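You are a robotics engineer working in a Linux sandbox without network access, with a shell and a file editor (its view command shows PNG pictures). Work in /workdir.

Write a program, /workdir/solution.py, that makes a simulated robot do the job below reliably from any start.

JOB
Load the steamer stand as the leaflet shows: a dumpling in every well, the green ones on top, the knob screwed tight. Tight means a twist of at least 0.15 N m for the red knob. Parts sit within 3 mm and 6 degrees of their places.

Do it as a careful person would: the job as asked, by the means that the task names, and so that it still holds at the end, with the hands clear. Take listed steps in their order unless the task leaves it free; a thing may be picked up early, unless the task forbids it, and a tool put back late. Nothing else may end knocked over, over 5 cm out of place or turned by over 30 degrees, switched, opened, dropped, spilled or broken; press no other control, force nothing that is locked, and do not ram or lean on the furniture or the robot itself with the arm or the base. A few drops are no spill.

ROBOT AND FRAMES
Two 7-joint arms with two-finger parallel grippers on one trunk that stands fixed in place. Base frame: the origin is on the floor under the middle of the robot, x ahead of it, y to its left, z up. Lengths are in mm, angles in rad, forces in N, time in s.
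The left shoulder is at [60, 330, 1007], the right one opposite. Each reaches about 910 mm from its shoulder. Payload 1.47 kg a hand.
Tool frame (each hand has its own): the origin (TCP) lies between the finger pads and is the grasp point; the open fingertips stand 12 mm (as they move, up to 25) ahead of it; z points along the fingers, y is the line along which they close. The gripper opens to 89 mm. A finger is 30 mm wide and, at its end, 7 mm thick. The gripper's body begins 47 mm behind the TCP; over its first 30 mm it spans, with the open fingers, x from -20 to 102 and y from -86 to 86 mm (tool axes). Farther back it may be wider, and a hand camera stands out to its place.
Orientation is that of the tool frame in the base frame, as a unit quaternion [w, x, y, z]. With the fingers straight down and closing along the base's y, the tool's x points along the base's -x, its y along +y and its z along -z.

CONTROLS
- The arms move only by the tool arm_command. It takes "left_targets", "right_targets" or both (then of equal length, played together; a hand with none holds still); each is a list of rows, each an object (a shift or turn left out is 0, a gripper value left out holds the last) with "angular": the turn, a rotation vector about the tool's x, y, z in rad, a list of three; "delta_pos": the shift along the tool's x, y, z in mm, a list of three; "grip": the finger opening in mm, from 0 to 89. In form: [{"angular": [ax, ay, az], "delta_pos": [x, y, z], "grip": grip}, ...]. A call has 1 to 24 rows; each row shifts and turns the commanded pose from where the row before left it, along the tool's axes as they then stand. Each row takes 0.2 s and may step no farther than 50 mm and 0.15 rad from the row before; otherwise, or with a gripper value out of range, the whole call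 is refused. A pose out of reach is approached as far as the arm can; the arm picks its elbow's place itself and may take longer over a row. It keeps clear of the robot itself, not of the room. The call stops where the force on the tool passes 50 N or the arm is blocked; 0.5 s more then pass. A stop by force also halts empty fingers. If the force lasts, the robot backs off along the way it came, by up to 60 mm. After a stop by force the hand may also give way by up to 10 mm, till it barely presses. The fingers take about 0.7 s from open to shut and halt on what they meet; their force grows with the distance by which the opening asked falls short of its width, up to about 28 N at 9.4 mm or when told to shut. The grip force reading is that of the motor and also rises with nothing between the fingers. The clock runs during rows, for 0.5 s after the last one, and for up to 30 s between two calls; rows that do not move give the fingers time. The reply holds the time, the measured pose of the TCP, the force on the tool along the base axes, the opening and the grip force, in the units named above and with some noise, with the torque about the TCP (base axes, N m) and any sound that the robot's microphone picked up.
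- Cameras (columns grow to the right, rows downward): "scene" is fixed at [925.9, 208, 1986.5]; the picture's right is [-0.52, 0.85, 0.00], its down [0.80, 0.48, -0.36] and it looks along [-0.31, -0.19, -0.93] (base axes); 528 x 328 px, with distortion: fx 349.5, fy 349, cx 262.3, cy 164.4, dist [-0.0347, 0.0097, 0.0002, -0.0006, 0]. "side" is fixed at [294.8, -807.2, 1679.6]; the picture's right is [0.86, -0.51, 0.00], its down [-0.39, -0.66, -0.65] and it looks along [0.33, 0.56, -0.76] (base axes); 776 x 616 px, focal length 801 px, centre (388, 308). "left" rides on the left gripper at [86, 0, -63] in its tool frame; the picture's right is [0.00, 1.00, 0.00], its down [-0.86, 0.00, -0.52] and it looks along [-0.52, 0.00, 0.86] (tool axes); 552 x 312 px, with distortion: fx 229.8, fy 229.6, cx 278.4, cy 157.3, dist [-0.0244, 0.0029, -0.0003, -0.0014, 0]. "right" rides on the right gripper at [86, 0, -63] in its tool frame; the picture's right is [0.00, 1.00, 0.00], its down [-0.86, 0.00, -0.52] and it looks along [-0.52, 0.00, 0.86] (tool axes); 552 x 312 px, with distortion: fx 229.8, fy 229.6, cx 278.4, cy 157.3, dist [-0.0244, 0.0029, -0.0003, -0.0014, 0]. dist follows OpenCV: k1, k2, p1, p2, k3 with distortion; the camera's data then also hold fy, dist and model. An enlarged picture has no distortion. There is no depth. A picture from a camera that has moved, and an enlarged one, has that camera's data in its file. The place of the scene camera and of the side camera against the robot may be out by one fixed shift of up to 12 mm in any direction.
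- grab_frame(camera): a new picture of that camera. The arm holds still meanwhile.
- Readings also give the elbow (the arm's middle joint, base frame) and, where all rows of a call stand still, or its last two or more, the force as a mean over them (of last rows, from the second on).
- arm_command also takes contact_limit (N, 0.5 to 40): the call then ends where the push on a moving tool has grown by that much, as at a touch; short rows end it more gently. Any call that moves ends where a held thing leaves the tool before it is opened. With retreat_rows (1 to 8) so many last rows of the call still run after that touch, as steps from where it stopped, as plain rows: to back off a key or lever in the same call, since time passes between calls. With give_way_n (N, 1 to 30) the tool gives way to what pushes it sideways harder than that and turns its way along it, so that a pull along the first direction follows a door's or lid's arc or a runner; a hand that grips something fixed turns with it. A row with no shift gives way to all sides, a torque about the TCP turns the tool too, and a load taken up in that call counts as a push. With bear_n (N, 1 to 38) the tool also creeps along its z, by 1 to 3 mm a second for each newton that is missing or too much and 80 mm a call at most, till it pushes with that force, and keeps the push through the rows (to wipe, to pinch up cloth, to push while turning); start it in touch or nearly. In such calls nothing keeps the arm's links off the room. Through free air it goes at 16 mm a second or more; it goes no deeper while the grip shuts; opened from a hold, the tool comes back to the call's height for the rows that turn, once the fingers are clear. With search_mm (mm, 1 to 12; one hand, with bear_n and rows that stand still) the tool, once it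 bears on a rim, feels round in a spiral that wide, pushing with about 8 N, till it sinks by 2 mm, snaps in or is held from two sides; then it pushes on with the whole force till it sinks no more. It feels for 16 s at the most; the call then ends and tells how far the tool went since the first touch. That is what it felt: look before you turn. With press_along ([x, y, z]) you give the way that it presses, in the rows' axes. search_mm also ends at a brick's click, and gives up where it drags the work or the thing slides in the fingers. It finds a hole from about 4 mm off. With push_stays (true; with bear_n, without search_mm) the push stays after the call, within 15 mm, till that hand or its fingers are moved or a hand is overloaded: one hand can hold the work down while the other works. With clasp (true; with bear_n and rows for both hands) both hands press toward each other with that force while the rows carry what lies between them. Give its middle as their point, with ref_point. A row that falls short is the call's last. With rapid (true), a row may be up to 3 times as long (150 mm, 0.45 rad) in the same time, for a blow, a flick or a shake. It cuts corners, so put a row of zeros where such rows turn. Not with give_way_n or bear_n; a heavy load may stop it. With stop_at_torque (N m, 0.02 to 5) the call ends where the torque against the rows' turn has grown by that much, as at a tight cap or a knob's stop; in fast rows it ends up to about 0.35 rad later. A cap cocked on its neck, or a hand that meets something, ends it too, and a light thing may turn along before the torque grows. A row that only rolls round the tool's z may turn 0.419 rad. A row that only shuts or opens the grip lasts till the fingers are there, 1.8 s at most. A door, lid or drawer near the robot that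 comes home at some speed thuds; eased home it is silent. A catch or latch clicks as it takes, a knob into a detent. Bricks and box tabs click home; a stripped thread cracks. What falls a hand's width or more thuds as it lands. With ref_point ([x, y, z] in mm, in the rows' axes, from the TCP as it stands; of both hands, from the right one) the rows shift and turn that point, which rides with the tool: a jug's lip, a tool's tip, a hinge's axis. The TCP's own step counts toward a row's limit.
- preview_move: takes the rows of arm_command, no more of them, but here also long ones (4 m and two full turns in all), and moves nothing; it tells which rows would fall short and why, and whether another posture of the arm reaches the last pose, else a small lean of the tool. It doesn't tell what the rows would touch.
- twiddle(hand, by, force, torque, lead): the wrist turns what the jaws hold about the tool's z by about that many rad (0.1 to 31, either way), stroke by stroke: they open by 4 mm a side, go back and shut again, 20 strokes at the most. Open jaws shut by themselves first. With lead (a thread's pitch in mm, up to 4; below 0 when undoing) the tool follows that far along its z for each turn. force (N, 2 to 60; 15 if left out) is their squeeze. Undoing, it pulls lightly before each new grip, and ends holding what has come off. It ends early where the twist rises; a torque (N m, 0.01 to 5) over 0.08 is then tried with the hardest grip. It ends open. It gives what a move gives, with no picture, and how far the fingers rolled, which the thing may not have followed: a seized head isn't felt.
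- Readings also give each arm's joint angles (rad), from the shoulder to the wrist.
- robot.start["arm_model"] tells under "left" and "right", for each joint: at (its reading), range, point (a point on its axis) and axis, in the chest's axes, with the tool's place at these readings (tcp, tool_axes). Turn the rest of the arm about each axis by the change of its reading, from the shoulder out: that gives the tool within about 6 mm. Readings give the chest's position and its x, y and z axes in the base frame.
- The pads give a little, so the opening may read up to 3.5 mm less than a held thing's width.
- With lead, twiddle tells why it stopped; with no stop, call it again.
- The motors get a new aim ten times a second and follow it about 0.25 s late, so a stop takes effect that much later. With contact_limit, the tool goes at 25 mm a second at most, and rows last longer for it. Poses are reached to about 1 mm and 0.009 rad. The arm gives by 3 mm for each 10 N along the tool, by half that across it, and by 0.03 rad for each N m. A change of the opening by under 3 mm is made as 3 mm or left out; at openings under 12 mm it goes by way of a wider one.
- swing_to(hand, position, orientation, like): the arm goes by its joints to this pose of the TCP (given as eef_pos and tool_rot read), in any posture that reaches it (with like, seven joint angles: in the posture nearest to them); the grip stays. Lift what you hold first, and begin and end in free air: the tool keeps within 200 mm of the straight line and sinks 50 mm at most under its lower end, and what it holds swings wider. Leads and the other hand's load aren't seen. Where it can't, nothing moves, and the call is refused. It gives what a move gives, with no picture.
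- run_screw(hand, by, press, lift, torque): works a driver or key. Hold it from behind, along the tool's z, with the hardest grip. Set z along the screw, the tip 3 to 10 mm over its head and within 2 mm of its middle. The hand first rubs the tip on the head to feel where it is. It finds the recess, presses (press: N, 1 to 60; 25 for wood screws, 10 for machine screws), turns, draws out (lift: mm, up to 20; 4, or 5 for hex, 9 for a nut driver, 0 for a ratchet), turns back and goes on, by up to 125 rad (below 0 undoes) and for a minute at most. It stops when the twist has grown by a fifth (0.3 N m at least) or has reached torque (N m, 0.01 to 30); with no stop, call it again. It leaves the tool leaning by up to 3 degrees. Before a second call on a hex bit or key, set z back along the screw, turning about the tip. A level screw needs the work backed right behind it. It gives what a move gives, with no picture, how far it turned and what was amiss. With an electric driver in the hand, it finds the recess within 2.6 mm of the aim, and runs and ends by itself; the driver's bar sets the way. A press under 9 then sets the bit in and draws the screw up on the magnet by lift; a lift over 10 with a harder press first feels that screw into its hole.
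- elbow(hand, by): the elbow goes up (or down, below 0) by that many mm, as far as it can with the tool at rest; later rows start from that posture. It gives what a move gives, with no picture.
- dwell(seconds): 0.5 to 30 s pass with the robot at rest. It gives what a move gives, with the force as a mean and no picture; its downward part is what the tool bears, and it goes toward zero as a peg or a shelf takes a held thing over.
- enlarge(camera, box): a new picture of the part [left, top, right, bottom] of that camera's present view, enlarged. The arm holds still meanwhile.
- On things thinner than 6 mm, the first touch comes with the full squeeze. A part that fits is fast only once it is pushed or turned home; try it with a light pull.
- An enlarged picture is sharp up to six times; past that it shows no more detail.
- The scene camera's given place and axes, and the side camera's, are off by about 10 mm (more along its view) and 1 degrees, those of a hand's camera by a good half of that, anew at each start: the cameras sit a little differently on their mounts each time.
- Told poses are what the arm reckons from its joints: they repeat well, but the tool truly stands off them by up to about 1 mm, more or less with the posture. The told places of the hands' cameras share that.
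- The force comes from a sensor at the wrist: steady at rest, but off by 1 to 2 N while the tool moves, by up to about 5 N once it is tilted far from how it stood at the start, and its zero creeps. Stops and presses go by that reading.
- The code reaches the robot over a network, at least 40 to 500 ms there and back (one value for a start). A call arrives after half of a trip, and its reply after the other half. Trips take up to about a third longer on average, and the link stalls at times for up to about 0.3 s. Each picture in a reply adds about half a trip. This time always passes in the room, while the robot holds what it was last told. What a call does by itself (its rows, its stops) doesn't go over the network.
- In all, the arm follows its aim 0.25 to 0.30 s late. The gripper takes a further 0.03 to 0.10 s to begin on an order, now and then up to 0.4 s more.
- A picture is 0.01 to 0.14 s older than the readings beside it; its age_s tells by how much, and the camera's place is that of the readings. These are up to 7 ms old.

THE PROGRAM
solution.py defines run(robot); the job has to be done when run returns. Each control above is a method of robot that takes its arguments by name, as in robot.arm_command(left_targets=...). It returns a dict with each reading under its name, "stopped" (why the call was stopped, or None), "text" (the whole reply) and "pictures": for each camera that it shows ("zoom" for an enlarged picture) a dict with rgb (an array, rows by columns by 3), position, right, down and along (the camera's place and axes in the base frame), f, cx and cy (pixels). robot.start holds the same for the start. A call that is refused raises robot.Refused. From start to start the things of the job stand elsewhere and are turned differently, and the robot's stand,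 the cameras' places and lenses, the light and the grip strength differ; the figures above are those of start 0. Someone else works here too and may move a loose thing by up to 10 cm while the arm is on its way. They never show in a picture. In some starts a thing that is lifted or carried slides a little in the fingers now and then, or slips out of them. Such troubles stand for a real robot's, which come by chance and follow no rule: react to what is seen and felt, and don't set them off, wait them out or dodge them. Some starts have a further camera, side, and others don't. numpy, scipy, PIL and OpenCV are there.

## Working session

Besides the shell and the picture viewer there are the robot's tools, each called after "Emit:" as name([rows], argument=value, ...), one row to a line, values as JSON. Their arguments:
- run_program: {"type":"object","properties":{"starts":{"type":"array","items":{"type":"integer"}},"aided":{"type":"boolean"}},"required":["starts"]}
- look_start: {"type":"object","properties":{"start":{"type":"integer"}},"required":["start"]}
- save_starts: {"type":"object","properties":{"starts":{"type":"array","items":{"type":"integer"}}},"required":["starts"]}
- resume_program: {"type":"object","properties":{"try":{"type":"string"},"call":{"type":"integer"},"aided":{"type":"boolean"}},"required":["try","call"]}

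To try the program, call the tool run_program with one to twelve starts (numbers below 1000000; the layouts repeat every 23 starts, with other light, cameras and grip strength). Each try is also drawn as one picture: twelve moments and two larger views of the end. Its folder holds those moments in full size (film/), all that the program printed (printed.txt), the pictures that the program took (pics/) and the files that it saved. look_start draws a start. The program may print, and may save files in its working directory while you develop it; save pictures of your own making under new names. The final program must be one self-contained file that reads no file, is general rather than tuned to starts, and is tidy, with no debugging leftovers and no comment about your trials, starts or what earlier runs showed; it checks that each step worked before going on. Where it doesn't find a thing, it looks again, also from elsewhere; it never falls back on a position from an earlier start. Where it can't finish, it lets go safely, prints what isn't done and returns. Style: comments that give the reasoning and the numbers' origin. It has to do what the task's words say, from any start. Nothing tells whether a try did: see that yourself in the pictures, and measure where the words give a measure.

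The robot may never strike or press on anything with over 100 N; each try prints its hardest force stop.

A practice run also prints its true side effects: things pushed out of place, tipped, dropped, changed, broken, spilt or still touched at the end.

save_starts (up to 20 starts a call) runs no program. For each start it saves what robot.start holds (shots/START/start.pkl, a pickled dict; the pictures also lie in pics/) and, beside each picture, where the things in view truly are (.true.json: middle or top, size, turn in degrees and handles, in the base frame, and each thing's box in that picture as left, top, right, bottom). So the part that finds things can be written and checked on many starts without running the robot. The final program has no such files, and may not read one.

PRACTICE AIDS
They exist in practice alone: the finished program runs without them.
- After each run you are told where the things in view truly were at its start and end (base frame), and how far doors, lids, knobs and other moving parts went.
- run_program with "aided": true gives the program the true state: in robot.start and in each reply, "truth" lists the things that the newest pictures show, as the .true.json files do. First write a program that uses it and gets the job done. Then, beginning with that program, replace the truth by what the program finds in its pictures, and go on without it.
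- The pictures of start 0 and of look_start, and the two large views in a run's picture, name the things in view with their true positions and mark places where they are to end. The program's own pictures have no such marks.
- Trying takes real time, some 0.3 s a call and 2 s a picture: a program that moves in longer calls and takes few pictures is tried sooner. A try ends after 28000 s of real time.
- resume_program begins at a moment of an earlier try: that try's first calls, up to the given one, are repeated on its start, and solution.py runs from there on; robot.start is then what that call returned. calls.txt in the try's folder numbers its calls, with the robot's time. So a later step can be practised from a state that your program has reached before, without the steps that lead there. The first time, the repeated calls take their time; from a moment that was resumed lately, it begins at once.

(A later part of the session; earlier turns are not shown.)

```bash
cd /workdir && cat src/g_job.py
```

```text
# ----------------------------------------------------------------------------------------------
# The job
# ----------------------------------------------------------------------------------------------
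LEAFLET = [SHORT, PLATE, *[WHEAT] * 4, LONG, PLATE, *[WHEAT] * 4, LONG, PLATE, *[GREEN] * 4, SHORT, KNOB]
TURNS = np.arange(0, 360, 15)
WHOLE, CLEAR = [0, 0, 552, 312], [140, 40, 416, 196]      # a hand camera's view, and the part free of fingers


def apart(a, b):
    """Level distance."""
    return np.linalg.norm((a - b)[..., :2], axis=-1)


class Job:
    def __init__(self, robot):
        self.robot = robot
        self.arms = [Arm(robot, "left"), Arm(robot, "right")]
        self.table = Table()
        self.loose = []            # the parts that are still to be put on
        self.stand = None
        self.load = []             # the parts on the stand, in order
        self.stale = True          # whether things may lie otherwise than is known
        self.plan = None           # the last plan on which a part was picked up
        self.rng = np.random.default_rng(0)

    # ---- the state of the stand ----
    @property
    def tier(self):
        """The topmost plate on the stand."""
        return next((thing for thing in self.load[::-1] if thing.kind is PLATE), None)

    def seat(self, kind):
        """A part of this kind as it would sit next on the rod.  The leaflet has the wells on the diagonals."""
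        height = sum(HUB if t.kind is PLATE else t.kind.height for t in self.load if t.kind not in DUMPLINGS)
        yaw = bearing(self.tier.frame[:, 0]) if self.tier else 45.0
        return standing(kind, self.stand.centre, BOARD_Z + FOOT.height + height, yaw)

    def empty_wells(self):
        filled = [t.centre for t in self.load if t.kind in DUMPLINGS and t.centre[2] > self.tier.centre[2]]
        return [well for well in self.tier.place(WELLS) if all(apart(well, centre) > 20 for centre in filled)]

    def shift_stand(self, point, yaw=0.0):
        R = turn(UP, yaw)
        shift = (point - R @ self.stand.centre) * [1, 1, 0]
        self.stand, *self.load = (thing.carried(shift, R) for thing in (self.stand, *self.load))

    def room(self, without=None):
        return Room(self.table, [thing for thing in (self.stand, *self.load, *self.loose) if thing is not without])

    # ---- getting about ----
    def park(self, arm):
        self.climb(arm)
        arm.retire()

    def make_way(self, arm):
        """Before an arm sets out: the other one steps aside, and a posture that has flipped over is undone."""
        self.park(self.arms[arm is self.arms[0]])
        if abs(arm.joints[[0, 2]]).max() > 1.9:
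            self.park(arm)

    def climb(self, arm):
        """Up to where the hand passes over the rod."""
        if arm.p[2] < ROD_TOP + 45:
            self.travel(arm, arm.tucked(np.r_[min(arm.p[0], self.stand.centre[0] + 60), arm.p[1], 1010], arm.R), arm.R)

    def travel(self, arm, p, R, opening=None):
        """To a pose by a way that clears all that is known to stand about."""
        gap = arm.gap if opening is None else opening
        if gap < arm.gap - 3:
            arm.grip(opening)
        legs = self.room().route(arm, p, R, arm.boxes(gap))
        step = 30 if arm.held else 49
        for leg in legs:
            last = leg is legs[-1]
            if last or np.linalg.norm(leg[0][-1] - arm.p) > 1 or not np.allclose(leg[1][-1], arm.R, atol=0.01):
                arm.follow(*leg, step=step, rest=2 * last, grip=opening if leg is not legs[0] else None)
            if leg is legs[1]:
                arm.lift_elbow()

    def overhead(self, arm, x, y):
        """Camera straight down from 340 mm over the board: the fingers then clear the rod by 50 mm."""
        arm.fly(*arm.camera.pose_for(np.array([x, y, BOARD_Z]), 340, 180, 0))

    # ---- looking round ----
    def get_bearings(self):
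        """Calibrate the cameras and find the board.  Returns the wide views taken for it."""
        views = []
        for arm in self.arms:
            arm.retire()
        for arm in self.arms:
            for x, y in (740, 260), (620, 260), (700, 120), (700, 420):
                self.overhead(arm, x, arm.side * y)
                if arm.camera.calibrate():
                    break
            self.overhead(arm, 620, arm.side * 260)
            views.append(arm.camera.shoot(WHOLE))
            measure_tint(arm.camera, views[-1:])
            self.park(arm)
        self.table.find_board(views)
        return views

    def scan(self, wide=None, offset=0.0):
        """Overlapping views of the board and of the cloth beyond it, each 230 mm by 408."""
        views = []
        middle = self.table.middle
        rows = [(Table.HALF[0] + 85, (100, 300, 500)), (73, (600, 400, 200, 0)), (-73, (100, 300, 500))]
        for arm in self.arms:
            self.make_way(arm)
            self.climb(arm)
            arm.grip(89)
            for x, ys in rows:
                for y in ys:
                    # The clear part of the picture is centred 58 mm beyond the camera.
                    self.overhead(arm, max(middle[0] + x - 58, 440), middle[1] + arm.side * y + offset)
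                    views.append(arm.camera.shoot(CLEAR))
                    if wide is not None and x == rows[0][0]:
                        wide.append(arm.camera.shoot(WHOLE))
            measure_tint(arm.camera, [view for view in views if view.camera is arm.camera and view.C[0] > 500])
            self.park(arm)
        return views

    def survey(self, wide=None):
        """Find the stand and all loose parts anew.  With `wide` views, the furniture too."""
        views = self.scan(wide, 0.0 if self.stand is None else self.rng.uniform(-40, 40))
        if wide is not None:
            self.table.find_board(views + wide)
        plates = self.table.find_plates(views)
        self.find_stand(views, plates)
        known, self.loose = self.loose, []
        for thing in plates + self.table.find_parts(views, self.tier):
            same = [t for t in known if t.kind is thing.kind and apart(t.centre, thing.centre) < 5]
            if any(t.kind is thing.kind and np.linalg.norm(t.centre - thing.centre) < 12 for t in self.load):
                continue
            # A part that was put well inside the board stands; one at its edge, or new, may have tumbled.
            upright = tilt_of(thing.axis) < 10 and self.table.inset(thing.centre) > 9
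            self.loose.append(same[0] if same else replace(thing, sure=thing.sure or upright and not known))
        dbg('survey', self.stand.centre, [(k.name, [round(float(t.match), 2) for t in self.loose if t.kind is k]) for k in (*SMALL, PLATE)])  #DBG
        if wide is not None:
            self.table.find_furniture(views + wide, [self.stand, *self.loose])

    def find_stand(self, views, plates):
        tier = self.tier
        for disc_fit, near in self.table.discs(views, *((PLATE, tier.bottom()) if tier else (FOOT, BOARD_Z))):
            if disc_fit.match > 0.3 and self.table.inset(disc_fit.centre) > 0 and all(
                    apart(disc_fit.centre, plate.centre) > 70 for plate in plates):
                self.stand = self.stand or standing(FOOT, disc_fit.centre, BOARD_Z)
                self.shift_stand(disc_fit.centre)
                if tier:
                    fits = [fit_vents(near, replace(self.tier, frame=tier.frame @ turn(UP, yaw)), (3, 3, 0.5, 0.5, 20))
                            for yaw in (0, 15, -15, 30, -30, 45)]
                    fit = max(fits, key=lambda fit: fit.match)
                    self.shift_stand(disc_fit.centre, wrap(bearing(fit.frame[:, 0]) - bearing(tier.frame[:, 0]), 90))
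                return
        raise Lost("the stand is not to be seen")

    def snap(self, arm, point, radius):
        """A close view of a point, without what the rod and the parts hide there."""
        view = arm.camera.shoot_at(point, radius)
        rod = lathe([(5.5, BOARD_Z), (5.5, ROD_TOP + 1)]) + self.stand.centre * [1, 1, 0]
        depth = (rod - view.C) @ unit(point - view.C)
        view.cover(rod[(depth > 10) & (depth < np.linalg.norm(point - view.C) - 12)])
        for thing in self.load + self.loose:
            if thing.kind is not PLATE and 40 < (thing.centre - view.C) @ unit(point - view.C) < np.linalg.norm(point - view.C) - 25:
                view.cover(thing.place(thing.kind.shell))
        return view

    def swap(self, old, new):
        self.loose[self.loose.index(old)] = new
        return new

    def look_round(self, thing, slants):
        """Two close views of a thing from different sides, at the first of these slants where there is room."""
        room, options, views = self.room(thing), [], []
        for arm in self.arms:
            for rank, slant in enumerate(slants):
                for distance in 170, 220:
                    ps, Rs = arm.camera.pose_for(thing.centre, distance, TURNS, slant)
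                    marks = room.rate(arm, ps, Rs, 60, np.tile(-UP, (len(ps), 1)), 12, 5)
                    marks += 0.3 * self.rng.random(len(ps)) - rank - distance / 100 - apart(arm.shoulder, thing.centre) / 300
                    options += [(mark - 8 * room.hidden(thing, p + R @ arm.camera.place), arm, p, R, yaw)
                                for p, R, yaw, mark in zip(ps, Rs, TURNS, marks) if mark > -np.inf]
        while options and len(views) < 2:
            _, arm, p, R, yaw = options.pop(np.argmax([option[0] for option in options]))
            self.make_way(arm)
            self.travel(arm, p, R, 60)
            views.append(self.snap(arm, thing.centre, max(thing.kind.radius + 16, 34)))
            options = [(o[0] - abs(abs(wrap(o[4] - yaw)) - 90) / 20 - (o[1] is not arm), *o[1:]) for o in options]
        return views

    def inspect(self, thing):
        """Find out which way up a part lies.  A dumpling's flat base shows only from low down."""
        views = self.look_round(thing, (72, 62, 45, 25) if thing.kind in DUMPLINGS else (45, 60, 25))
        on_stand = self.tier and apart(thing.centre, self.tier.centre) < PLATE.radius and thing.centre[2] > self.tier.centre[2]
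        floors = [self.tier.place(WELLS[0])[2]] if on_stand else self.table.floors(thing.centre)
        fit = best_pose(views, thing.kind, thing.centre, floors, 0.9)
        dbg('  inspect', thing.kind.name, fit.centre, 'tilt', round(tilt_of(fit.axis)), round(bearing(fit.axis)), 'match', round(fit.match, 2), round(coloured_share(views, fit), 2), off(fit)); LOG.append(('fit', 'inspect', [v.n for v in views], pack(fit), pack(thing), floors, true(fit)))  #DBG
        if fit.match < 0.4 or coloured_share(views, fit) < 0.3:
            self.loose.remove(thing)
            raise Lost(f"a {thing.kind.name} is not where it was")
        return self.swap(thing, replace(thing, centre=fit.centre, frame=fit.frame, sure=True))

    # ---- choosing ----
    def final_goals(self, kind):
        seat = self.seat(kind)
        frames = [(frame, 0, 0) for frame in turn(UP, TURNS)]
        if kind in DUMPLINGS:      # the far wells first: they have the fewest ways to be reached
            places = [(well + UP * kind.height / 2, (self.stand.centre[0] + 43 - well[0]) / 100) for well in self.empty_wells()]
            return Goals(kind, places, frames, BACK, True)
        if kind is KNOB:
            return Goals(kind, [(standing(kind, seat.centre, ROD_TOP - 10).centre, 0)], frames, 30, True)
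        if kind is PLATE:
            frames = [(seat.frame @ turn(UP, yaw), 0, 0) for yaw in range(45, 360, 90)]
        drops = (0,) if kind is PLATE else (2, 8, 14, 20)      # a spacer may slide the last bit by itself
        return Goals(kind, [(seat.centre + UP * drop, drop / 10) for drop in drops], frames, ROD_TOP + 15 - seat.bottom(), True)

    def spare_goals(self, thing, anyhow):
        """Free places on the board, where a part is set down to be taken again in a better way."""
        kind = thing.kind
        points = Table.GRID[::6, ::6].reshape(-1, 2)
        points = points[self.table.inset(points) > kind.radius + 18]
        others = [t for t in (self.stand, *self.loose) if t is not thing]
        free = np.min([apart(points, t.centre[:2]) - t.kind.radius - 12 * (t is self.stand) for t in others], 0) - kind.radius
        far = np.max([apart(points, arm.shoulder[:2]) for arm in self.arms], 0)
        costs = np.where(free > 12, np.maximum(60 - free, 0) / 20 + np.maximum(far - 630, 0) / 25, np.inf)
        places = []
        while len(places) < 4 and costs.min() < np.inf:
            i = costs.argmin()
            places.append((np.r_[points[i], BOARD_Z], costs[i]))
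            costs[apart(points, points[i]) < 45] = np.inf
        # A dumpling rights itself from up to 45 degrees, and has another rest at 71.
        tilts = {0: 0, 28: 0.8} if kind in DUMPLINGS else {0: 0}
        if tilt_of(thing.axis) > 110:      # too far to be turned upright in one move
            tilts |= {71: 2.5, 85: 3.5} if kind in DUMPLINGS else {90: 3}
        if anyhow:                         # as it lies, only out of its corner
            tilts.setdefault(round(tilt_of(thing.axis)), 4)
        frames = []
        for tilt, cost in tilts.items():
            for frame in (turn(UP, TURNS)[:, None] @ turn((0, 1, 0), sorted({tilt, -tilt}))).reshape(-1, 3, 3):
                lift = -Thing(kind, np.zeros(3), frame).bottom()
                frames += [(frame, lift + drop, cost + drop / 3) for drop in ((0, 4) if kind in DUMPLINGS else (0,))]
        return Goals(kind, places, frames, 50, False)

    def choose(self, kind):
        """A plan for the next part.  Straight to the stand if there is room, else by way of the board."""
        def best(thing, goals, least):
            room = self.room(thing)
            plans = [plan_move(arm, thing, room, goals, least, self.rng) for arm in self.arms]
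            return max(filter(None, plans), key=lambda plan: plan.mark - 0.5 * plan.arm.parked, default=None)

        wanted = LEAFLET[len(self.load):].count(kind)
        things = sorted((t for t in self.loose if t.kind is kind), key=lambda t: -t.match - t.sure)[:wanted]
        if not things:
            raise Lost(f"no {kind.name} is to be seen")
        # First whatever lies on the stand, then the nearest, which makes room round the stand.
        things.sort(key=lambda t: (t.misses, t.centre[2] < BOARD_Z + 30, not t.sure, apart(t.centre, self.stand.centre)))
        for least in 4, 2, 0.5, -1.5:
            for final in True, False:
                for i, thing in enumerate(things):
                    if not thing.sure:
                        if any(t.sure and tilt_of(t.axis) < 10 for t in things) and final:
                            continue
                        thing = things[i] = self.inspect(thing)
                    # Only a dumpling that has been seen to stand goes into a well.
                    if final and kind in DUMPLINGS and tilt_of(thing.axis) > 10:
                        continue
                    goals = self.final_goals(kind) if final else self.spare_goals(thing, least <= 2 and not thing.moves)
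< truncated lines 267-293 >
...he {kind.name}")
        arm.follow([arm.way_out, p - 30 * plan.way], [R, R], step=25)
        if not arm.creep(p):
            thing.sure = kind is PLATE
            raise Trouble(f"the fingers met something on the way to the {kind.name}")
        arm.grip(grip.closed)
        dbg('  grip', arm.gap, arm.squeeze, 'err', arm.at - p)  #DBG
        arm.held = thing.seen_from(arm.at, arm.at_R)
        if kind is not PLATE:      # the pads centre it, and square it up
            axis = unit(arm.held.axis * [1, 0, 1])
            flip = kind in SPACERS and (plan.R @ axis) @ plan.goal.axis < 0
            arm.held = replace(arm.held, centre=arm.held.centre * [1, 0, 1], frame=swing(-axis if flip else axis))
        if not arm.grips():
            arm.held = None
            raise Lost(f"the fingers missed the {kind.name}")
        self.loose.remove(thing)
        self.withdraw(arm, step=12)

    def withdraw(self, arm, step=25):
        if arm.way_out is not None:
            arm.line(arm.way_out, step=step, rest=2)
            arm.way_out = None

    @staticmethod
    def view_held(arm):
        held = arm.see_held()
        if held is None:
            raise Trouble(f"the {arm.held.kind.name} is not in the fingers as it should be")
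        arm.held = held

    @staticmethod
    def aim(arm, goal, R):
        """The tool pose near orientation R that puts the held part at the goal."""
        held = arm.held
        pivot = np.cross(R @ held.axis, goal.axis)
        if held.kind not in DUMPLINGS or np.linalg.norm(pivot) > 0.2:       # a dumpling settles by itself
            R = Rotation.from_rotvec(pivot).as_matrix() @ R
        if held.kind is PLATE:     # its goal's frame is that of the grasp, between two wells
            R = turn(UP, wrap(bearing(goal.frame[:, 0]) + 45 - bearing(R @ held.frame[:, 0]), 90)) @ R
        return goal.centre - R @ held.centre, R

    def lower(self, arm, goal, R):
        """From above the goal, set the held part down, let go and draw back."""
        p, R = self.aim(arm, goal, R)
        arm.way_out = np.r_[p[:2], arm.p[2]]
        if self.room().clearance(arm, p[None], R[None], hand_boxes(GRIPS[goal.kind].opening))[0] < -1:
            raise Trouble(f"no room for the fingers to set the {goal.kind.name} down")
        arm.follow([arm.way_out, p + 16 * UP], [R, R], step=20)
        if not arm.creep(p + 0.7 * UP, step=2) and arm.at[2] > p[2] + 7:
            raise Trouble(f"something is in the way of the {goal.kind.name}")
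        dbg('  lowered', arm.at - p, arm.force)  #DBG
        self.let_go(arm)

    def let_go(self, arm):
        arm.grip(GRIPS[arm.held.kind].opening)
        arm.held = None
        self.withdraw(arm)

    def set_aside(self, plan):
        arm, goal = plan.arm, plan.goal
        self.travel(arm, self.aim(arm, goal, plan.R)[0] + 50 * UP, plan.R)
        self.view_held(arm)
        self.lower(arm, goal, plan.R)
        # It settles as it likes, so it is looked at again.  A plate's goal has the frame of the grasp.
        self.loose.append(Thing(goal.kind, goal.centre, goal.frame @ turn(UP, 45), match=1.0,
                                sure=goal.kind is PLATE, moves=plan.thing.moves + 1))

    def fill_well(self, plan):
        arm, goal = plan.arm, plan.goal
        self.travel(arm, self.aim(arm, goal, plan.R)[0] + BACK * UP, plan.R)
        self.view_held(arm)
        view = self.snap(arm, self.tier.centre, PLATE.radius)
        plate = fit_vents([view], self.tier, (4, 4, 0.3, 0.3, 3), 8)
        if plate.match < 4:        # the rod may hide the last free well
            plate = fit_outline([view], self.tier, (4, 4, 0.3, 0.3), (6, 4, 2), 1.2)
        well = min(plate.place(WELLS), key=lambda well: apart(well, goal.centre))
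        dbg('  well', well, (well - goal.centre)[:2], plate.match); LOG.append(('fit', 'well', [view.n], pack(plate)))  #DBG
        if plate.match < 0.35:
            raise Lost("the well is not where it was")
        goal = standing(goal.kind, well, well[2])
        self.lower(arm, goal, plan.R)
        view = self.snap(arm, goal.centre, 32)
        fit = fit_outline([view], goal, (4, 4, 0.3, 0.3))
        dbg('  placed', fit.centre - goal.centre, round(fit.match, 2), off(fit)); LOG.append(('fit', 'placed', [view.n], pack(fit)))  #DBG
        if fit.match < 0.55 or apart(fit.centre, goal.centre) > 2.5:
            self.loose.append(replace(fit, match=1.0, sure=False))
            raise Trouble(f"the {goal.kind.name} does not sit in the middle of its well")
        self.load.append(replace(fit, frame=np.eye(3)))

    def view_rod(self, arm, R):
        """Find the rod's tip with the hand in its working orientation, so that the arm's errors cancel."""
        tip = np.r_[self.stand.centre[:2], ROD_TOP]
        # 18 degrees off the tool's axis, the camera sees past the fingers and what they hold.
        self.travel(arm, arm.tucked(tip - R @ [37, 0, 88], R), R)
        rim = self.tier or self.stand
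        view = self.snap(arm, rim.centre, rim.kind.radius + 15)
        fit = fit_outline([view], rim, (10, 10, 0.3, 0.3), (12, 8, 4, 2), 1.2)
        dbg('  rim', fit.centre - rim.centre, round(fit.match, 2), off(fit)); LOG.append(('fit', 'rim', [view.n], pack(fit)))  #DBG
        if fit.match < 0.25:
            raise Lost("the stand is not where it was")
        guess = standing(ROD, fit.centre, ROD_TOP - ROD.height)
        view = arm.camera.shoot_at(guess.centre + 8 * UP, 22)
        fit = fit_outline([view], guess, (2, 2, 0.2, 0.2), (3.5, 2.5, 1.5, 1), 0.4)
        dbg('  rod', fit.centre - guess.centre, round(fit.match, 2), fit.centre); LOG.append(('fit', 'rod', [view.n], pack(fit)))  #DBG
        self.shift_stand((fit if fit.match > 0.4 else guess).centre)

    def thread(self, plan):
        """Put the held part over the rod's tip and lead it down."""
        arm, kind = plan.arm, plan.goal.kind
        self.view_rod(arm, plan.R)
        self.view_held(arm)
        goal = replace(plan.goal, centre=np.r_[self.stand.centre[:2], plan.goal.centre[2]])
        p, R = self.aim(arm, goal, plan.R)
        touch = p + UP * (ROD_TOP - goal.bottom())          # the tool's place where the part meets the tip
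        self.travel(arm, touch + 15 * UP, R)
        arm.way_out = arm.p
        if kind is KNOB:
            return self.screw(arm, touch)
        try:
            miss = self.enter(arm, touch)
            arm.way_out = arm.way_out + miss
            if arm.creep(p + miss + 8 * UP, step=5, limit=6):
                arm.creep(p + miss + UP, step=2)
        except Slipped:
            dbg('  slipped at the rod')  #DBG
            pass      # it may well have slid down the rod by itself
        dbg('  down', arm.at - p, arm.force)  #DBG
        arm.grip(GRIPS[kind].opening)
        arm.held = None
        self.load.append(self.seat(kind))
        arm.line(arm.p + UP * min(BACK, arm.way_out[2] - arm.p[2]), step=20, rest=2)
        self.check_seat(arm)

    def enter(self, arm, touch):
        """Feel for the rod's tip, in widening rings if need be.  Returns how far aside it was."""
        for miss in [np.zeros(3), *ring(1.8, 4), *ring(3.2, 6, 30)]:
            arm.line(touch + miss + 5 * UP, step=10)
            entered = arm.creep(touch + miss - 11 * UP, step=1.3)
            if entered and arm.held.kind is PLATE:      # a plate gives way in the fingers rather than be felt
                held = arm.held
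                self.view_held(arm)
                entered, arm.held = held.centre[2] - arm.held.centre[2] < 4, held
            dbg('  enter', miss[:2], entered, arm.at - touch, arm.force)  #DBG
            if entered:
                return miss
            arm.line(touch + miss + 5 * UP, step=10)
        raise Trouble(f"the {arm.held.kind.name} does not go over the rod")

    def check_seat(self, arm):
        """See that the last part is down on the one before: as the hand leaves it, else from round about."""
        seat = self.load[-1]
        views = [arm.camera.shoot_at(seat.centre, seat.kind.radius + 18)]
        self.withdraw(arm)
        for again in False, True:
            views = self.look_round(seat, (45, 25, 60)) if again else views
            if seat.kind is PLATE:
                fit = fit_vents(views, seat, (2, 2, 5, 3, 10))
            else:
                fit = fit_outline(views, seat, (0.7, 0.7, 5, 0.3))
            found = fit.match >= (8 if seat.kind is PLATE else 0.5)
            dbg('  seated', fit.centre - seat.centre, round(fit.match, 2), 'tilt', round(tilt_of(fit.axis), 1), 'yaw', round(bearing(fit.frame[:, 0]), 1), off(fit)); LOG.append(('fit', 'seated', [v.n for v in views], pack(fit)))  #DBG
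            if found and abs(fit.centre[2] - seat.centre[2]) < 4:      # 3 mm allowed, and 1 for the measurement
                if seat.kind is PLATE:
                    self.load[-1] = standing(PLATE, fit.centre, seat.bottom(), bearing(fit.frame[:, 0]))
                return
        self.load.pop()
        if found:
            raise Failure(f"the {seat.kind.name} is on the rod, but not down in its place")
        raise Lost(f"the {seat.kind.name} is not on the rod")

    def screw(self, arm, touch):
        arm.line(touch + 4 * UP, step=10)
        arm.creep(touch - 8 * UP, step=1)
        dbg('  knob on', arm.at - touch, arm.force)  #DBG
        for _ in range(6):
            reply = arm.read(self.robot.twiddle(hand=arm.name, by=25, force=15, torque=0.25, lead=1.25))
            dbg('  twiddle', reply["stopped"], arm.at - touch, arm.gap, reply["text"][:600])  #DBG
            if reply["stopped"]:
                break
        arm.p, arm.R, arm.held = arm.at, arm.at_R, None
        self.load.append(self.seat(KNOB))
        self.check_seat(arm)

    def attempt(self, kind):
        """One move towards the leaflet's next step: it may only bring the part to a better place."""
        arm = next((arm for arm in self.arms if arm.held), None)
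        if arm:
            plan = (redirect(self.plan, self.room(), self.final_goals(kind)) if self.plan.final else None) or redirect(
                self.plan, self.room(), self.spare_goals(self.plan.thing, True))
            if plan is None:
                raise Trouble(f"there is no place for the {kind.name}")
        else:
            t0 = time.time()  #DBG
            plan = self.choose(kind)
            dbg(len(self.load) + 1, kind.name, plan.arm.name, plan.thing.centre.round(), 'tilt', round(tilt_of(plan.thing.axis)), 'pitch', plan.hold.pitch, np.round(plan.hold.spot, 1), 'final' if plan.final else ('aside', plan.goal.centre.round(), round(tilt_of(plan.goal.axis))), 'mark', round(plan.mark, 1), 'clock', plan.arm.clock, 'plan', round(time.time() - t0, 1))  #DBG
            self.pick(plan)
        if not plan.final:
            self.set_aside(plan)
        elif kind in DUMPLINGS:
            self.fill_well(plan)
        else:
            self.thread(plan)

    def recover(self):
        """Draw the hands back from whatever went wrong, and look again if things may have moved."""
        for arm in self.arms:
            if arm.held is None and arm.way_out is not None:
                arm.grip(max(arm.opening, GRIPS[self.plan.thing.kind].opening))
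            self.withdraw(arm)
            if arm.held and not arm.grips():
                arm.held, self.stale = None, True
        if self.stand is None:
            self.survey(self.get_bearings())
        elif self.stale and any(arm.held for arm in self.arms):
            self.seek_stand()
        elif self.stale:
            self.survey()
        self.stale = False

    def seek_stand(self):
        """While one hand is full, the other looks where the stand has got to."""
        arm = next(arm for arm in self.arms if arm.held is None)
        self.make_way(arm)
        self.climb(arm)
        arm.grip(89)
        views = []
        for x, y in (60, 90), (60, -90), (-60, -90), (-60, 90):
            self.overhead(arm, max(self.table.middle[0] + x - 58, 440), self.stand.centre[1] + y)
            views.append(arm.camera.shoot(CLEAR))
        self.find_stand(views, [thing for thing in self.loose if thing.kind is PLATE])
        self.park(arm)

    def work(self):
        if restore(self): self.stale = False  #DBG
        attempts = [0] * len(LEAFLET)
        while len(self.load) < len(LEAFLET):
            step = len(self.load)
            attempts[step] += 1
            if attempts[step] > 12:
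                raise Failure(f"the {LEAFLET[step].name} could not be put on")
            try:
                self.recover()
                dump(self)  #DBG
                self.attempt(LEAFLET[step])
            except (Trouble, self.robot.Refused) as trouble:
                print(f"Step {step + 1}: {trouble}.")
                self.stale |= isinstance(trouble, Lost)
        for arm in self.arms:
            self.park(arm)


def pack(t): return t and dict(t.__dict__, kind=t.kind.name)  #DBG
def unpack(d): return d and Thing(**dict(d, kind={k.name: k for k in (*SMALL, PLATE, FOOT, ROD)}[d['kind']]))  #DBG
def dump(j): LOG.append(('state', dict(table=j.table.__dict__, loose=[pack(t) for t in j.loose], load=[pack(t) for t in j.load], stand=pack(j.stand), clock=max(a.clock for a in j.arms), arms=[({k: v for k, v in a.__dict__.items() if k not in ('robot', 'camera', 'held')}, {k: v for k, v in a.camera.__dict__.items() if k not in ('arm', 'lens')}, {k: v for k, v in a.camera.lens.items() if k != 'rgb'}, pack(a.held)) for a in j.arms])))  #DBG
def restore(j, d=None):  #DBG
    d = d or globals().get('RESUME')  #DBG
    if not d: return False  #DBG
    j.table.__dict__.update(d['table']); j.loose, j.load, j.stand = [unpack(t) for t in d['loose']], [unpack(t) for t in d['load']], unpack(d['stand'])  #DBG
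    for a, (A, C, lens, held) in zip(j.arms, d['arms']): a.__dict__.update(A); a.camera.__dict__.update(C); a.camera.lens = lens; a.held = unpack(held)  #DBG
    return True  #DBG
def true(t):  #DBG
    T = next((e[1] for e in LOG[:-5:-1] if e[0] == 'truth'), None)  #DBG
    if not T: return None  #DBG
    b = min(T, key=lambda b: np.linalg.norm((t.centre - b['centre'])[:2]) + .3 * abs(t.centre[2] - b['centre'][2]) + 50 * (b['name'].split()[-1] != t.kind.name.split()[-1]))  #DBG
    return b if np.linalg.norm((t.centre - b['centre'])[:2]) < 25 else None  #DBG
def off(t):  #DBG
    b = true(t)  #DBG
    return f"<{t.centre - b['centre']} {b['tilt']} {b['yaw']}>" if b else ''  #DBG
def run(robot):
    t0 = time.time()  #DBG
    if robot.start['clock'] > 0:  #DBG
        globals()['RESUME'] = pickle.load(open('/workdir/tmp/state.pkl', 'rb')); robot.start = pickle.load(open('/workdir/shots/0/start.pkl', 'rb'))  #DBG
    try:  #DBG
        Job(robot).work()
    except Exception: traceback.print_exc(file=__import__('sys').stdout)  #DBG
    finally:  #DBG
        pickle.dump(LOG, open('log.pkl', 'wb')); print('real', round(time.time() - t0))  #DBG
```

```bash
cd /workdir && sed -n 262,298p src/g_job.py; cat src/f_plan.py
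```

```text
                        thing = things[i] = self.inspect(thing)
                    # Only a dumpling that has been seen to stand goes into a well.
                    if final and kind in DUMPLINGS and tilt_of(thing.axis) > 10:
                        continue
                    goals = self.final_goals(kind) if final else self.spare_goals(thing, least <= 2 and not thing.moves)
                    plan = best(thing, goals, least)
                    if plan:
                        return plan
        raise Trouble(f"no {kind.name} can be reached")

    # ---- handling ----
    def pick(self, plan):
        arm, thing, (p, R) = plan.arm, plan.thing, plan.pick
        kind, grip, self.plan = thing.kind, GRIPS[thing.kind], plan
        self.make_way(arm)
        self.travel(arm, p - BACK * plan.way, R, grip.opening)
        view = self.snap(arm, thing.centre, kind.radius + 14)
        if kind is PLATE:
            fit = fit_vents([view], thing, (5, 5, 1, 2, 5))
            found = fit.match >= 8
        else:
            fit = fit_outline([view], thing, (6, 6, 0.3, 0.3))
            found = fit.match > 0.45 and coloured_share([view], fit) > 0.3
        dbg('  hover', fit.centre - thing.centre, round(fit.match, 2), off(fit)); LOG.append(('fit', 'hover', [view.n], pack(fit)))  #DBG
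        if not found:
            self.loose.remove(thing)
            raise Lost(f"a {kind.name} is not where it was")
        shift = fit.centre - thing.centre
        thing = self.swap(thing, replace(fit, match=thing.match, misses=thing.misses + 1))
        p, arm.way_out = p + shift, arm.p + shift
        if self.room(thing).clearance(arm, p[None], R[None], hand_boxes(grip.opening))[0] < -2:
            raise Trouble(f"no room for the fingers at the {kind.name}")
        arm.follow([arm.way_out, p - 30 * plan.way], [R, R], step=25)
        if not arm.creep(p):
            thing.sure = kind is PLATE
            raise Trouble(f"the fingers met something on the way to the {kind.name}")
        arm.grip(grip.closed)
# ----------------------------------------------------------------------------------------------
# Choosing how to hold a part and how to get there
# ----------------------------------------------------------------------------------------------
@dataclass
class Grip:
    top: float          # height above the part's foot up to which its sides are parallel enough to hold
    bites: tuple        # how far below that the fingertips may reach
    waist: float        # the height at which it is widest
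    width: float        # the gap that reads while it is held
    closed: float       # the opening to ask for
    opening: float      # the opening that passes it


# A dumpling dents from 7 N on; an opening of 34 mm squeezes it with about 2 N.
GRIPS = {WHEAT: Grip(16, (8, 6), 12.5, 34.8, 34, 46), GREEN: Grip(16, (8, 6), 12.5, 34.8, 34, 46),
         SHORT: Grip(22, (12, 9, 6), 11, 19, 0, 28), LONG: Grip(38, (15, 10, 6), 19, 19, 0, 28),
         KNOB: Grip(28.5, (12, 8), 23, 30.5, 0, 40), PLATE: Grip(17, (12,), 17, 6, 0, 14)}
ROOMY = 6.0        # clearance beyond which more is no better: three times the error of eye and arm together
BACK = 70.0        # how far short of its goal the hand halts to look


@dataclass(eq=False)
class Hold:
    """A way to hold a part: the fingers close across its axis and lean by `pitch` against it."""
    pitch: float
    height: float       # where the fingertips cross the axis, above the part's centre
    spot: tuple         # that place in the tool frame
    cost: float

    def poses(self, centres, frames):
        R = frames @ attitude(0, self.pitch)
        return centres + self.height * frames[..., 2] - R @ self.spot, R


def holds_for(kind):
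    """The holds worth trying, the plainest and firmest first."""
    grip = GRIPS[kind]
    tip = fingertip(grip.width)
    if kind is PLATE:       # by the rim, on either side of the hand
        return [Hold(0, grip.top - grip.bites[0] - kind.height / 2, (0, side * 72, tip), 0) for side in (1, -1)]
    holds = []
    for pitch in (0, 10, -10, 20, -20, 28, -28, 34, -36, 40, -44, -52, -60):
        for bite in grip.bites:
            for x in (0, 5, -5, 10, -10):
                # The pad touches along the axis, from the fingertip to the part's top or the pad's side.
                length = min(bite, (14 - x * np.sign(pitch)) / max(abs(math.sin(math.radians(pitch))), 0.01))
                if length >= 5:
                    cost = abs(pitch) / 25 + (x / 10) ** 2 + 2 * (1 - length / grip.bites[0])
                    holds.append(Hold(pitch, grip.top - bite - kind.height / 2, (x, 0, tip), cost))
    # A part that has fallen over can also be taken round its waist, from any side, to be turned.
    for pitch in (side * angle for angle in (50, 60, 71, 90, 105, 120, 135, 159, 180) for side in (1, -1)):
        for depth, x in (7, 0), (4, 0), (5, 7), (5, -7):
            holds.append(Hold(pitch, grip.waist - kind.height / 2, (x, 0, tip - depth), 2.5 + (7 - depth) / 4 + abs(x) / 14))
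    return sorted(holds, key=lambda hold: hold.cost)


HOLDS = {kind: holds_for(kind) for kind in GRIPS}


def within(columns, low, high):
    return ((columns > low) & (columns < high)).all(-2)


class Room:
    """Answers how much room an arm has in given poses."""

    def __init__(self, table, things):
        self.table = table
        self.points = np.concatenate([table.furniture, table.rim] + [t.place(t.kind.shell) for t in things])
        self.columns = np.ascontiguousarray(self.points.T, np.float32)

    def clearance(self, arm, ps, Rs, boxes, enough=ROOMY):
        """For each pose, the least distance from these boxes to anything, up to `enough`."""
        tips = ps[:, None] + corners(boxes).reshape(-1, 3) @ np.swapaxes(Rs, 1, 2)
        # Heights are known better than outlines, so the table may come 3 mm closer.
        least = np.minimum((tips[..., 2] - self.table.floor(tips, 3)).min(1) + 3, enough)
        low, high = (boxes[:, k::2].T[..., None].astype(np.float32) for k in (0, 1))
        for start in range(0, len(ps), 24):
            part = slice(start, start + 24)
            span = tips[part].reshape(-1, 3).T[..., None]
            points = self.columns[:, within(self.columns, span.min(1) - enough, span.max(1) + enough)]
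            local = np.swapaxes(Rs[part], 1, 2).astype(np.float32) @ (points - ps[part, :, None].astype(np.float32))
            pose, index = np.nonzero(within(local, low.min(1) - enough, high.max(1) + enough))
            local = np.ascontiguousarray(local[pose, :, index].T)[:, None]
            out = np.maximum(low - local, local - high)
            distance = np.sqrt(np.square(np.maximum(out, 0)).sum(0)) + np.minimum(out.max(0), 0)
            np.minimum.at(least, start + pose, distance.min(0))
        # The wrist and the forearm that rises from it, as two balls.
        wrist = arm.wrist(ps, Rs)
        for centre in wrist, wrist + 110 * unit(unit((arm.shoulder - wrist) * [1, 1, 0]) + 0.6 * UP):
            least = np.minimum(least, self.tall.query(centre, distance_upper_bound=100)[0] - 68)
        return least

    @cached_property
    def tall(self):
        return cKDTree(self.points[self.points[:, 2] > BOARD_Z + 50])

    def hidden(self, thing, eye):
        """The share of a thing that other things hide from an eye."""
        sight = unit(thing.centre - eye)
        offsets = self.points - thing.centre
        offsets = offsets[(offsets @ sight < -5) & (self.points[:, 2] > BOARD_Z)]
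        across = (offsets - np.outer(offsets @ sight, sight)) @ swing(sight)[:, :2]
        cells = np.floor(across[np.linalg.norm(across, axis=1) < 22] / 8)
        return min(len(np.unique(cells, axis=0)) / 24, 1)

    def rate(self, arm, ps, Rs, gap, ways, length, least):
        """Marks for working poses that are reached by a straight move of this length; -inf if unfit."""
        slack = np.minimum(arm.slack(ps, Rs), arm.slack(ps - length * ways, Rs))
        roll, wrist = arm.roll_room(ps, Rs), arm.wrist(ps, Rs)
        fit = (slack > 4) & (roll > 25) & (Rs[:, 2, 2] < -0.4) & arm.clear_of_trunk(wrist)
        room = np.full(len(ps), ROOMY)
        for back in np.r_[0, np.arange(12, length, 24), length]:
            if fit.any():
                room[fit] = np.minimum(room[fit], self.clearance(arm, (ps - back * ways)[fit], Rs[fit], hand_boxes(gap)))
                fit &= room >= least
        return np.where(fit, room - ROOMY + np.minimum(slack / 40 - 1, 0) + np.minimum(roll / 70 - 1, 0), -np.inf)

    def route(self, arm, p, R, boxes):
        """Three legs to a pose (up, across and down), as low as leaves 12 mm of room on the way."""
        ends = self.clearance(arm, np.array([arm.p, p]), np.array([arm.R, R]), boxes, 12)
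        best = (-np.inf, None)
        for level in np.arange(max(arm.p[2], p[2]), 1130, 25):
            for lean in 0, 1:      # straight up and down, or else along the fingers
                over = [q + (level - q[2]) * (r[:, 2] / r[2, 2] if lean else UP) for q, r in ((arm.p, arm.R), (p, R))]
                over = [arm.tucked(q, r) for q, r in zip(over, (arm.R, R))]
                ps, Rs = arm.sweep((over[0], arm.R), arm.present_twist(), over[1], R)
                legs = [(np.linspace(arm.p, over[0], 8), np.array([arm.R] * 8)), (arm.tucked(ps, Rs), Rs),
                        (np.linspace(over[1], p, 8), np.array([R] * 8))]
                # Close by either end, the room that is there has to do.
                gone = [np.linalg.norm(ps - q, axis=1) for q in (arm.p, p)]
                needs = [min(ends[0], 5) - 1, np.minimum(np.minimum(*(e - 1 + d / 4 for e, d in zip(ends, gone))), 12),
                         min(ends[1], 5) - 1]
                spare = min((self.clearance(arm, *leg, boxes, 12) - need).min() for leg, need in zip(legs, needs))
                if spare >= 0:
                    return legs
                best = max(best, (spare, legs), key=lambda pair: pair[0])
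        if best[0] < -8:
            raise Trouble("no free way for the hand")
        return best[1]


class Goals:
    """Poses in which a part may be let go: every place with every frame.  The hand comes down by `rise`."""

    def __init__(self, kind, places, frames, rise, final):
        rows = [(place + UP * lift, frame, cost + more) for place, cost in places for frame, lift, more in frames]
        self.centres, self.frames, self.costs = map(np.array, zip(*rows))
        self.kind, self.rise, self.final = kind, rise, final

    def rate(self, arm, hold, room, least):
        ps, Rs = hold.poses(self.centres, self.frames)
        ways = np.tile(-UP, (len(ps), 1))
        return ps, Rs, room.rate(arm, ps, Rs, GRIPS[self.kind].opening, ways, self.rise, least) - self.costs


@dataclass(eq=False)
class Plan:
    arm: Arm
    thing: Thing
    hold: Hold
    pick: tuple         # the tool's pose at the part
    way: np.ndarray     # the direction in which it gets there
    goal: Thing         # the part as it is to be let go
    R: np.ndarray       # the tool's orientation there
    final: bool         # whether that is on the stand
    mark: float


def plan_move(arm, thing, room, goals, least, rng):
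    """The best way for an arm to take a part to one of the goals with `least` mm of room, or None."""
    grasps = thing.frame @ turn(UP, np.arange(45, 360, 90) if thing.kind is PLATE else np.arange(0, 360, 15))
    if thing.kind is not PLATE and tilt_of(thing.axis) > 10:       # so that some grasps close exactly level
        grasps = turn(UP, bearing(thing.axis)) @ turn((0, 1, 0), tilt_of(thing.axis)) @ turn(UP, np.arange(0, 360, 15))
    if thing.kind in SPACERS:                                       # either end may go up
        grasps = np.concatenate([grasps, grasps @ turn((1, 0, 0), 180)])
    best = None
    for hold in HOLDS[thing.kind]:
        if best and best.mark > -hold.cost - goals.costs.min() - 0.4:
            break
        if goals.final and thing.kind is KNOB and (hold.pitch or hold.spot[0]):     # it has to turn about the tool's z
            continue
        ps, Rs = hold.poses(thing.centre, grasps)
        ways = np.concatenate([np.tile(-UP, (len(ps), 1)), Rs[:, :, 2]])
        ps, Rs = np.concatenate([ps, ps]), np.concatenate([Rs, Rs])
        picks = room.rate(arm, ps, Rs, GRIPS[thing.kind].opening, ways, BACK, least)
        picks += (0.1 + thing.misses) * (rng.random(len(ps)) - 1) - 0.2 * (1 + ways[:, 2] > 0.01)
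        if picks.max() == -np.inf or best and best.mark > picks.max() - hold.cost - goals.costs.min():
            continue
        qs, Qs, places = goals.rate(arm, hold, room, max(least, 2))
        # Among equals, the pair with the least turn of the wrist between them.
        marks = picks[:, None] + places - abs(arm.twist(ps, Rs)[:, None] - arm.twist(qs, Qs)) / 600 - hold.cost
        i, j = np.unravel_index(marks.argmax(), marks.shape)
        if marks[i, j] > (best.mark if best else -np.inf):
            goal = Thing(thing.kind, goals.centres[j], goals.frames[j])
            best = Plan(arm, thing, hold, (ps[i], Rs[i]), ways[i], goal, Qs[j], goals.final, marks[i, j])
    return best


def redirect(plan, room, goals):
    """The plan with another goal for the part in the hand, or None."""
    _, Qs, marks = goals.rate(plan.arm, plan.hold, room, 2)
    j = marks.argmax()
    goal = Thing(goals.kind, goals.centres[j], goals.frames[j])
    return replace(plan, goal=goal, R=Qs[j], final=goals.final) if marks[j] > -np.inf else None
```

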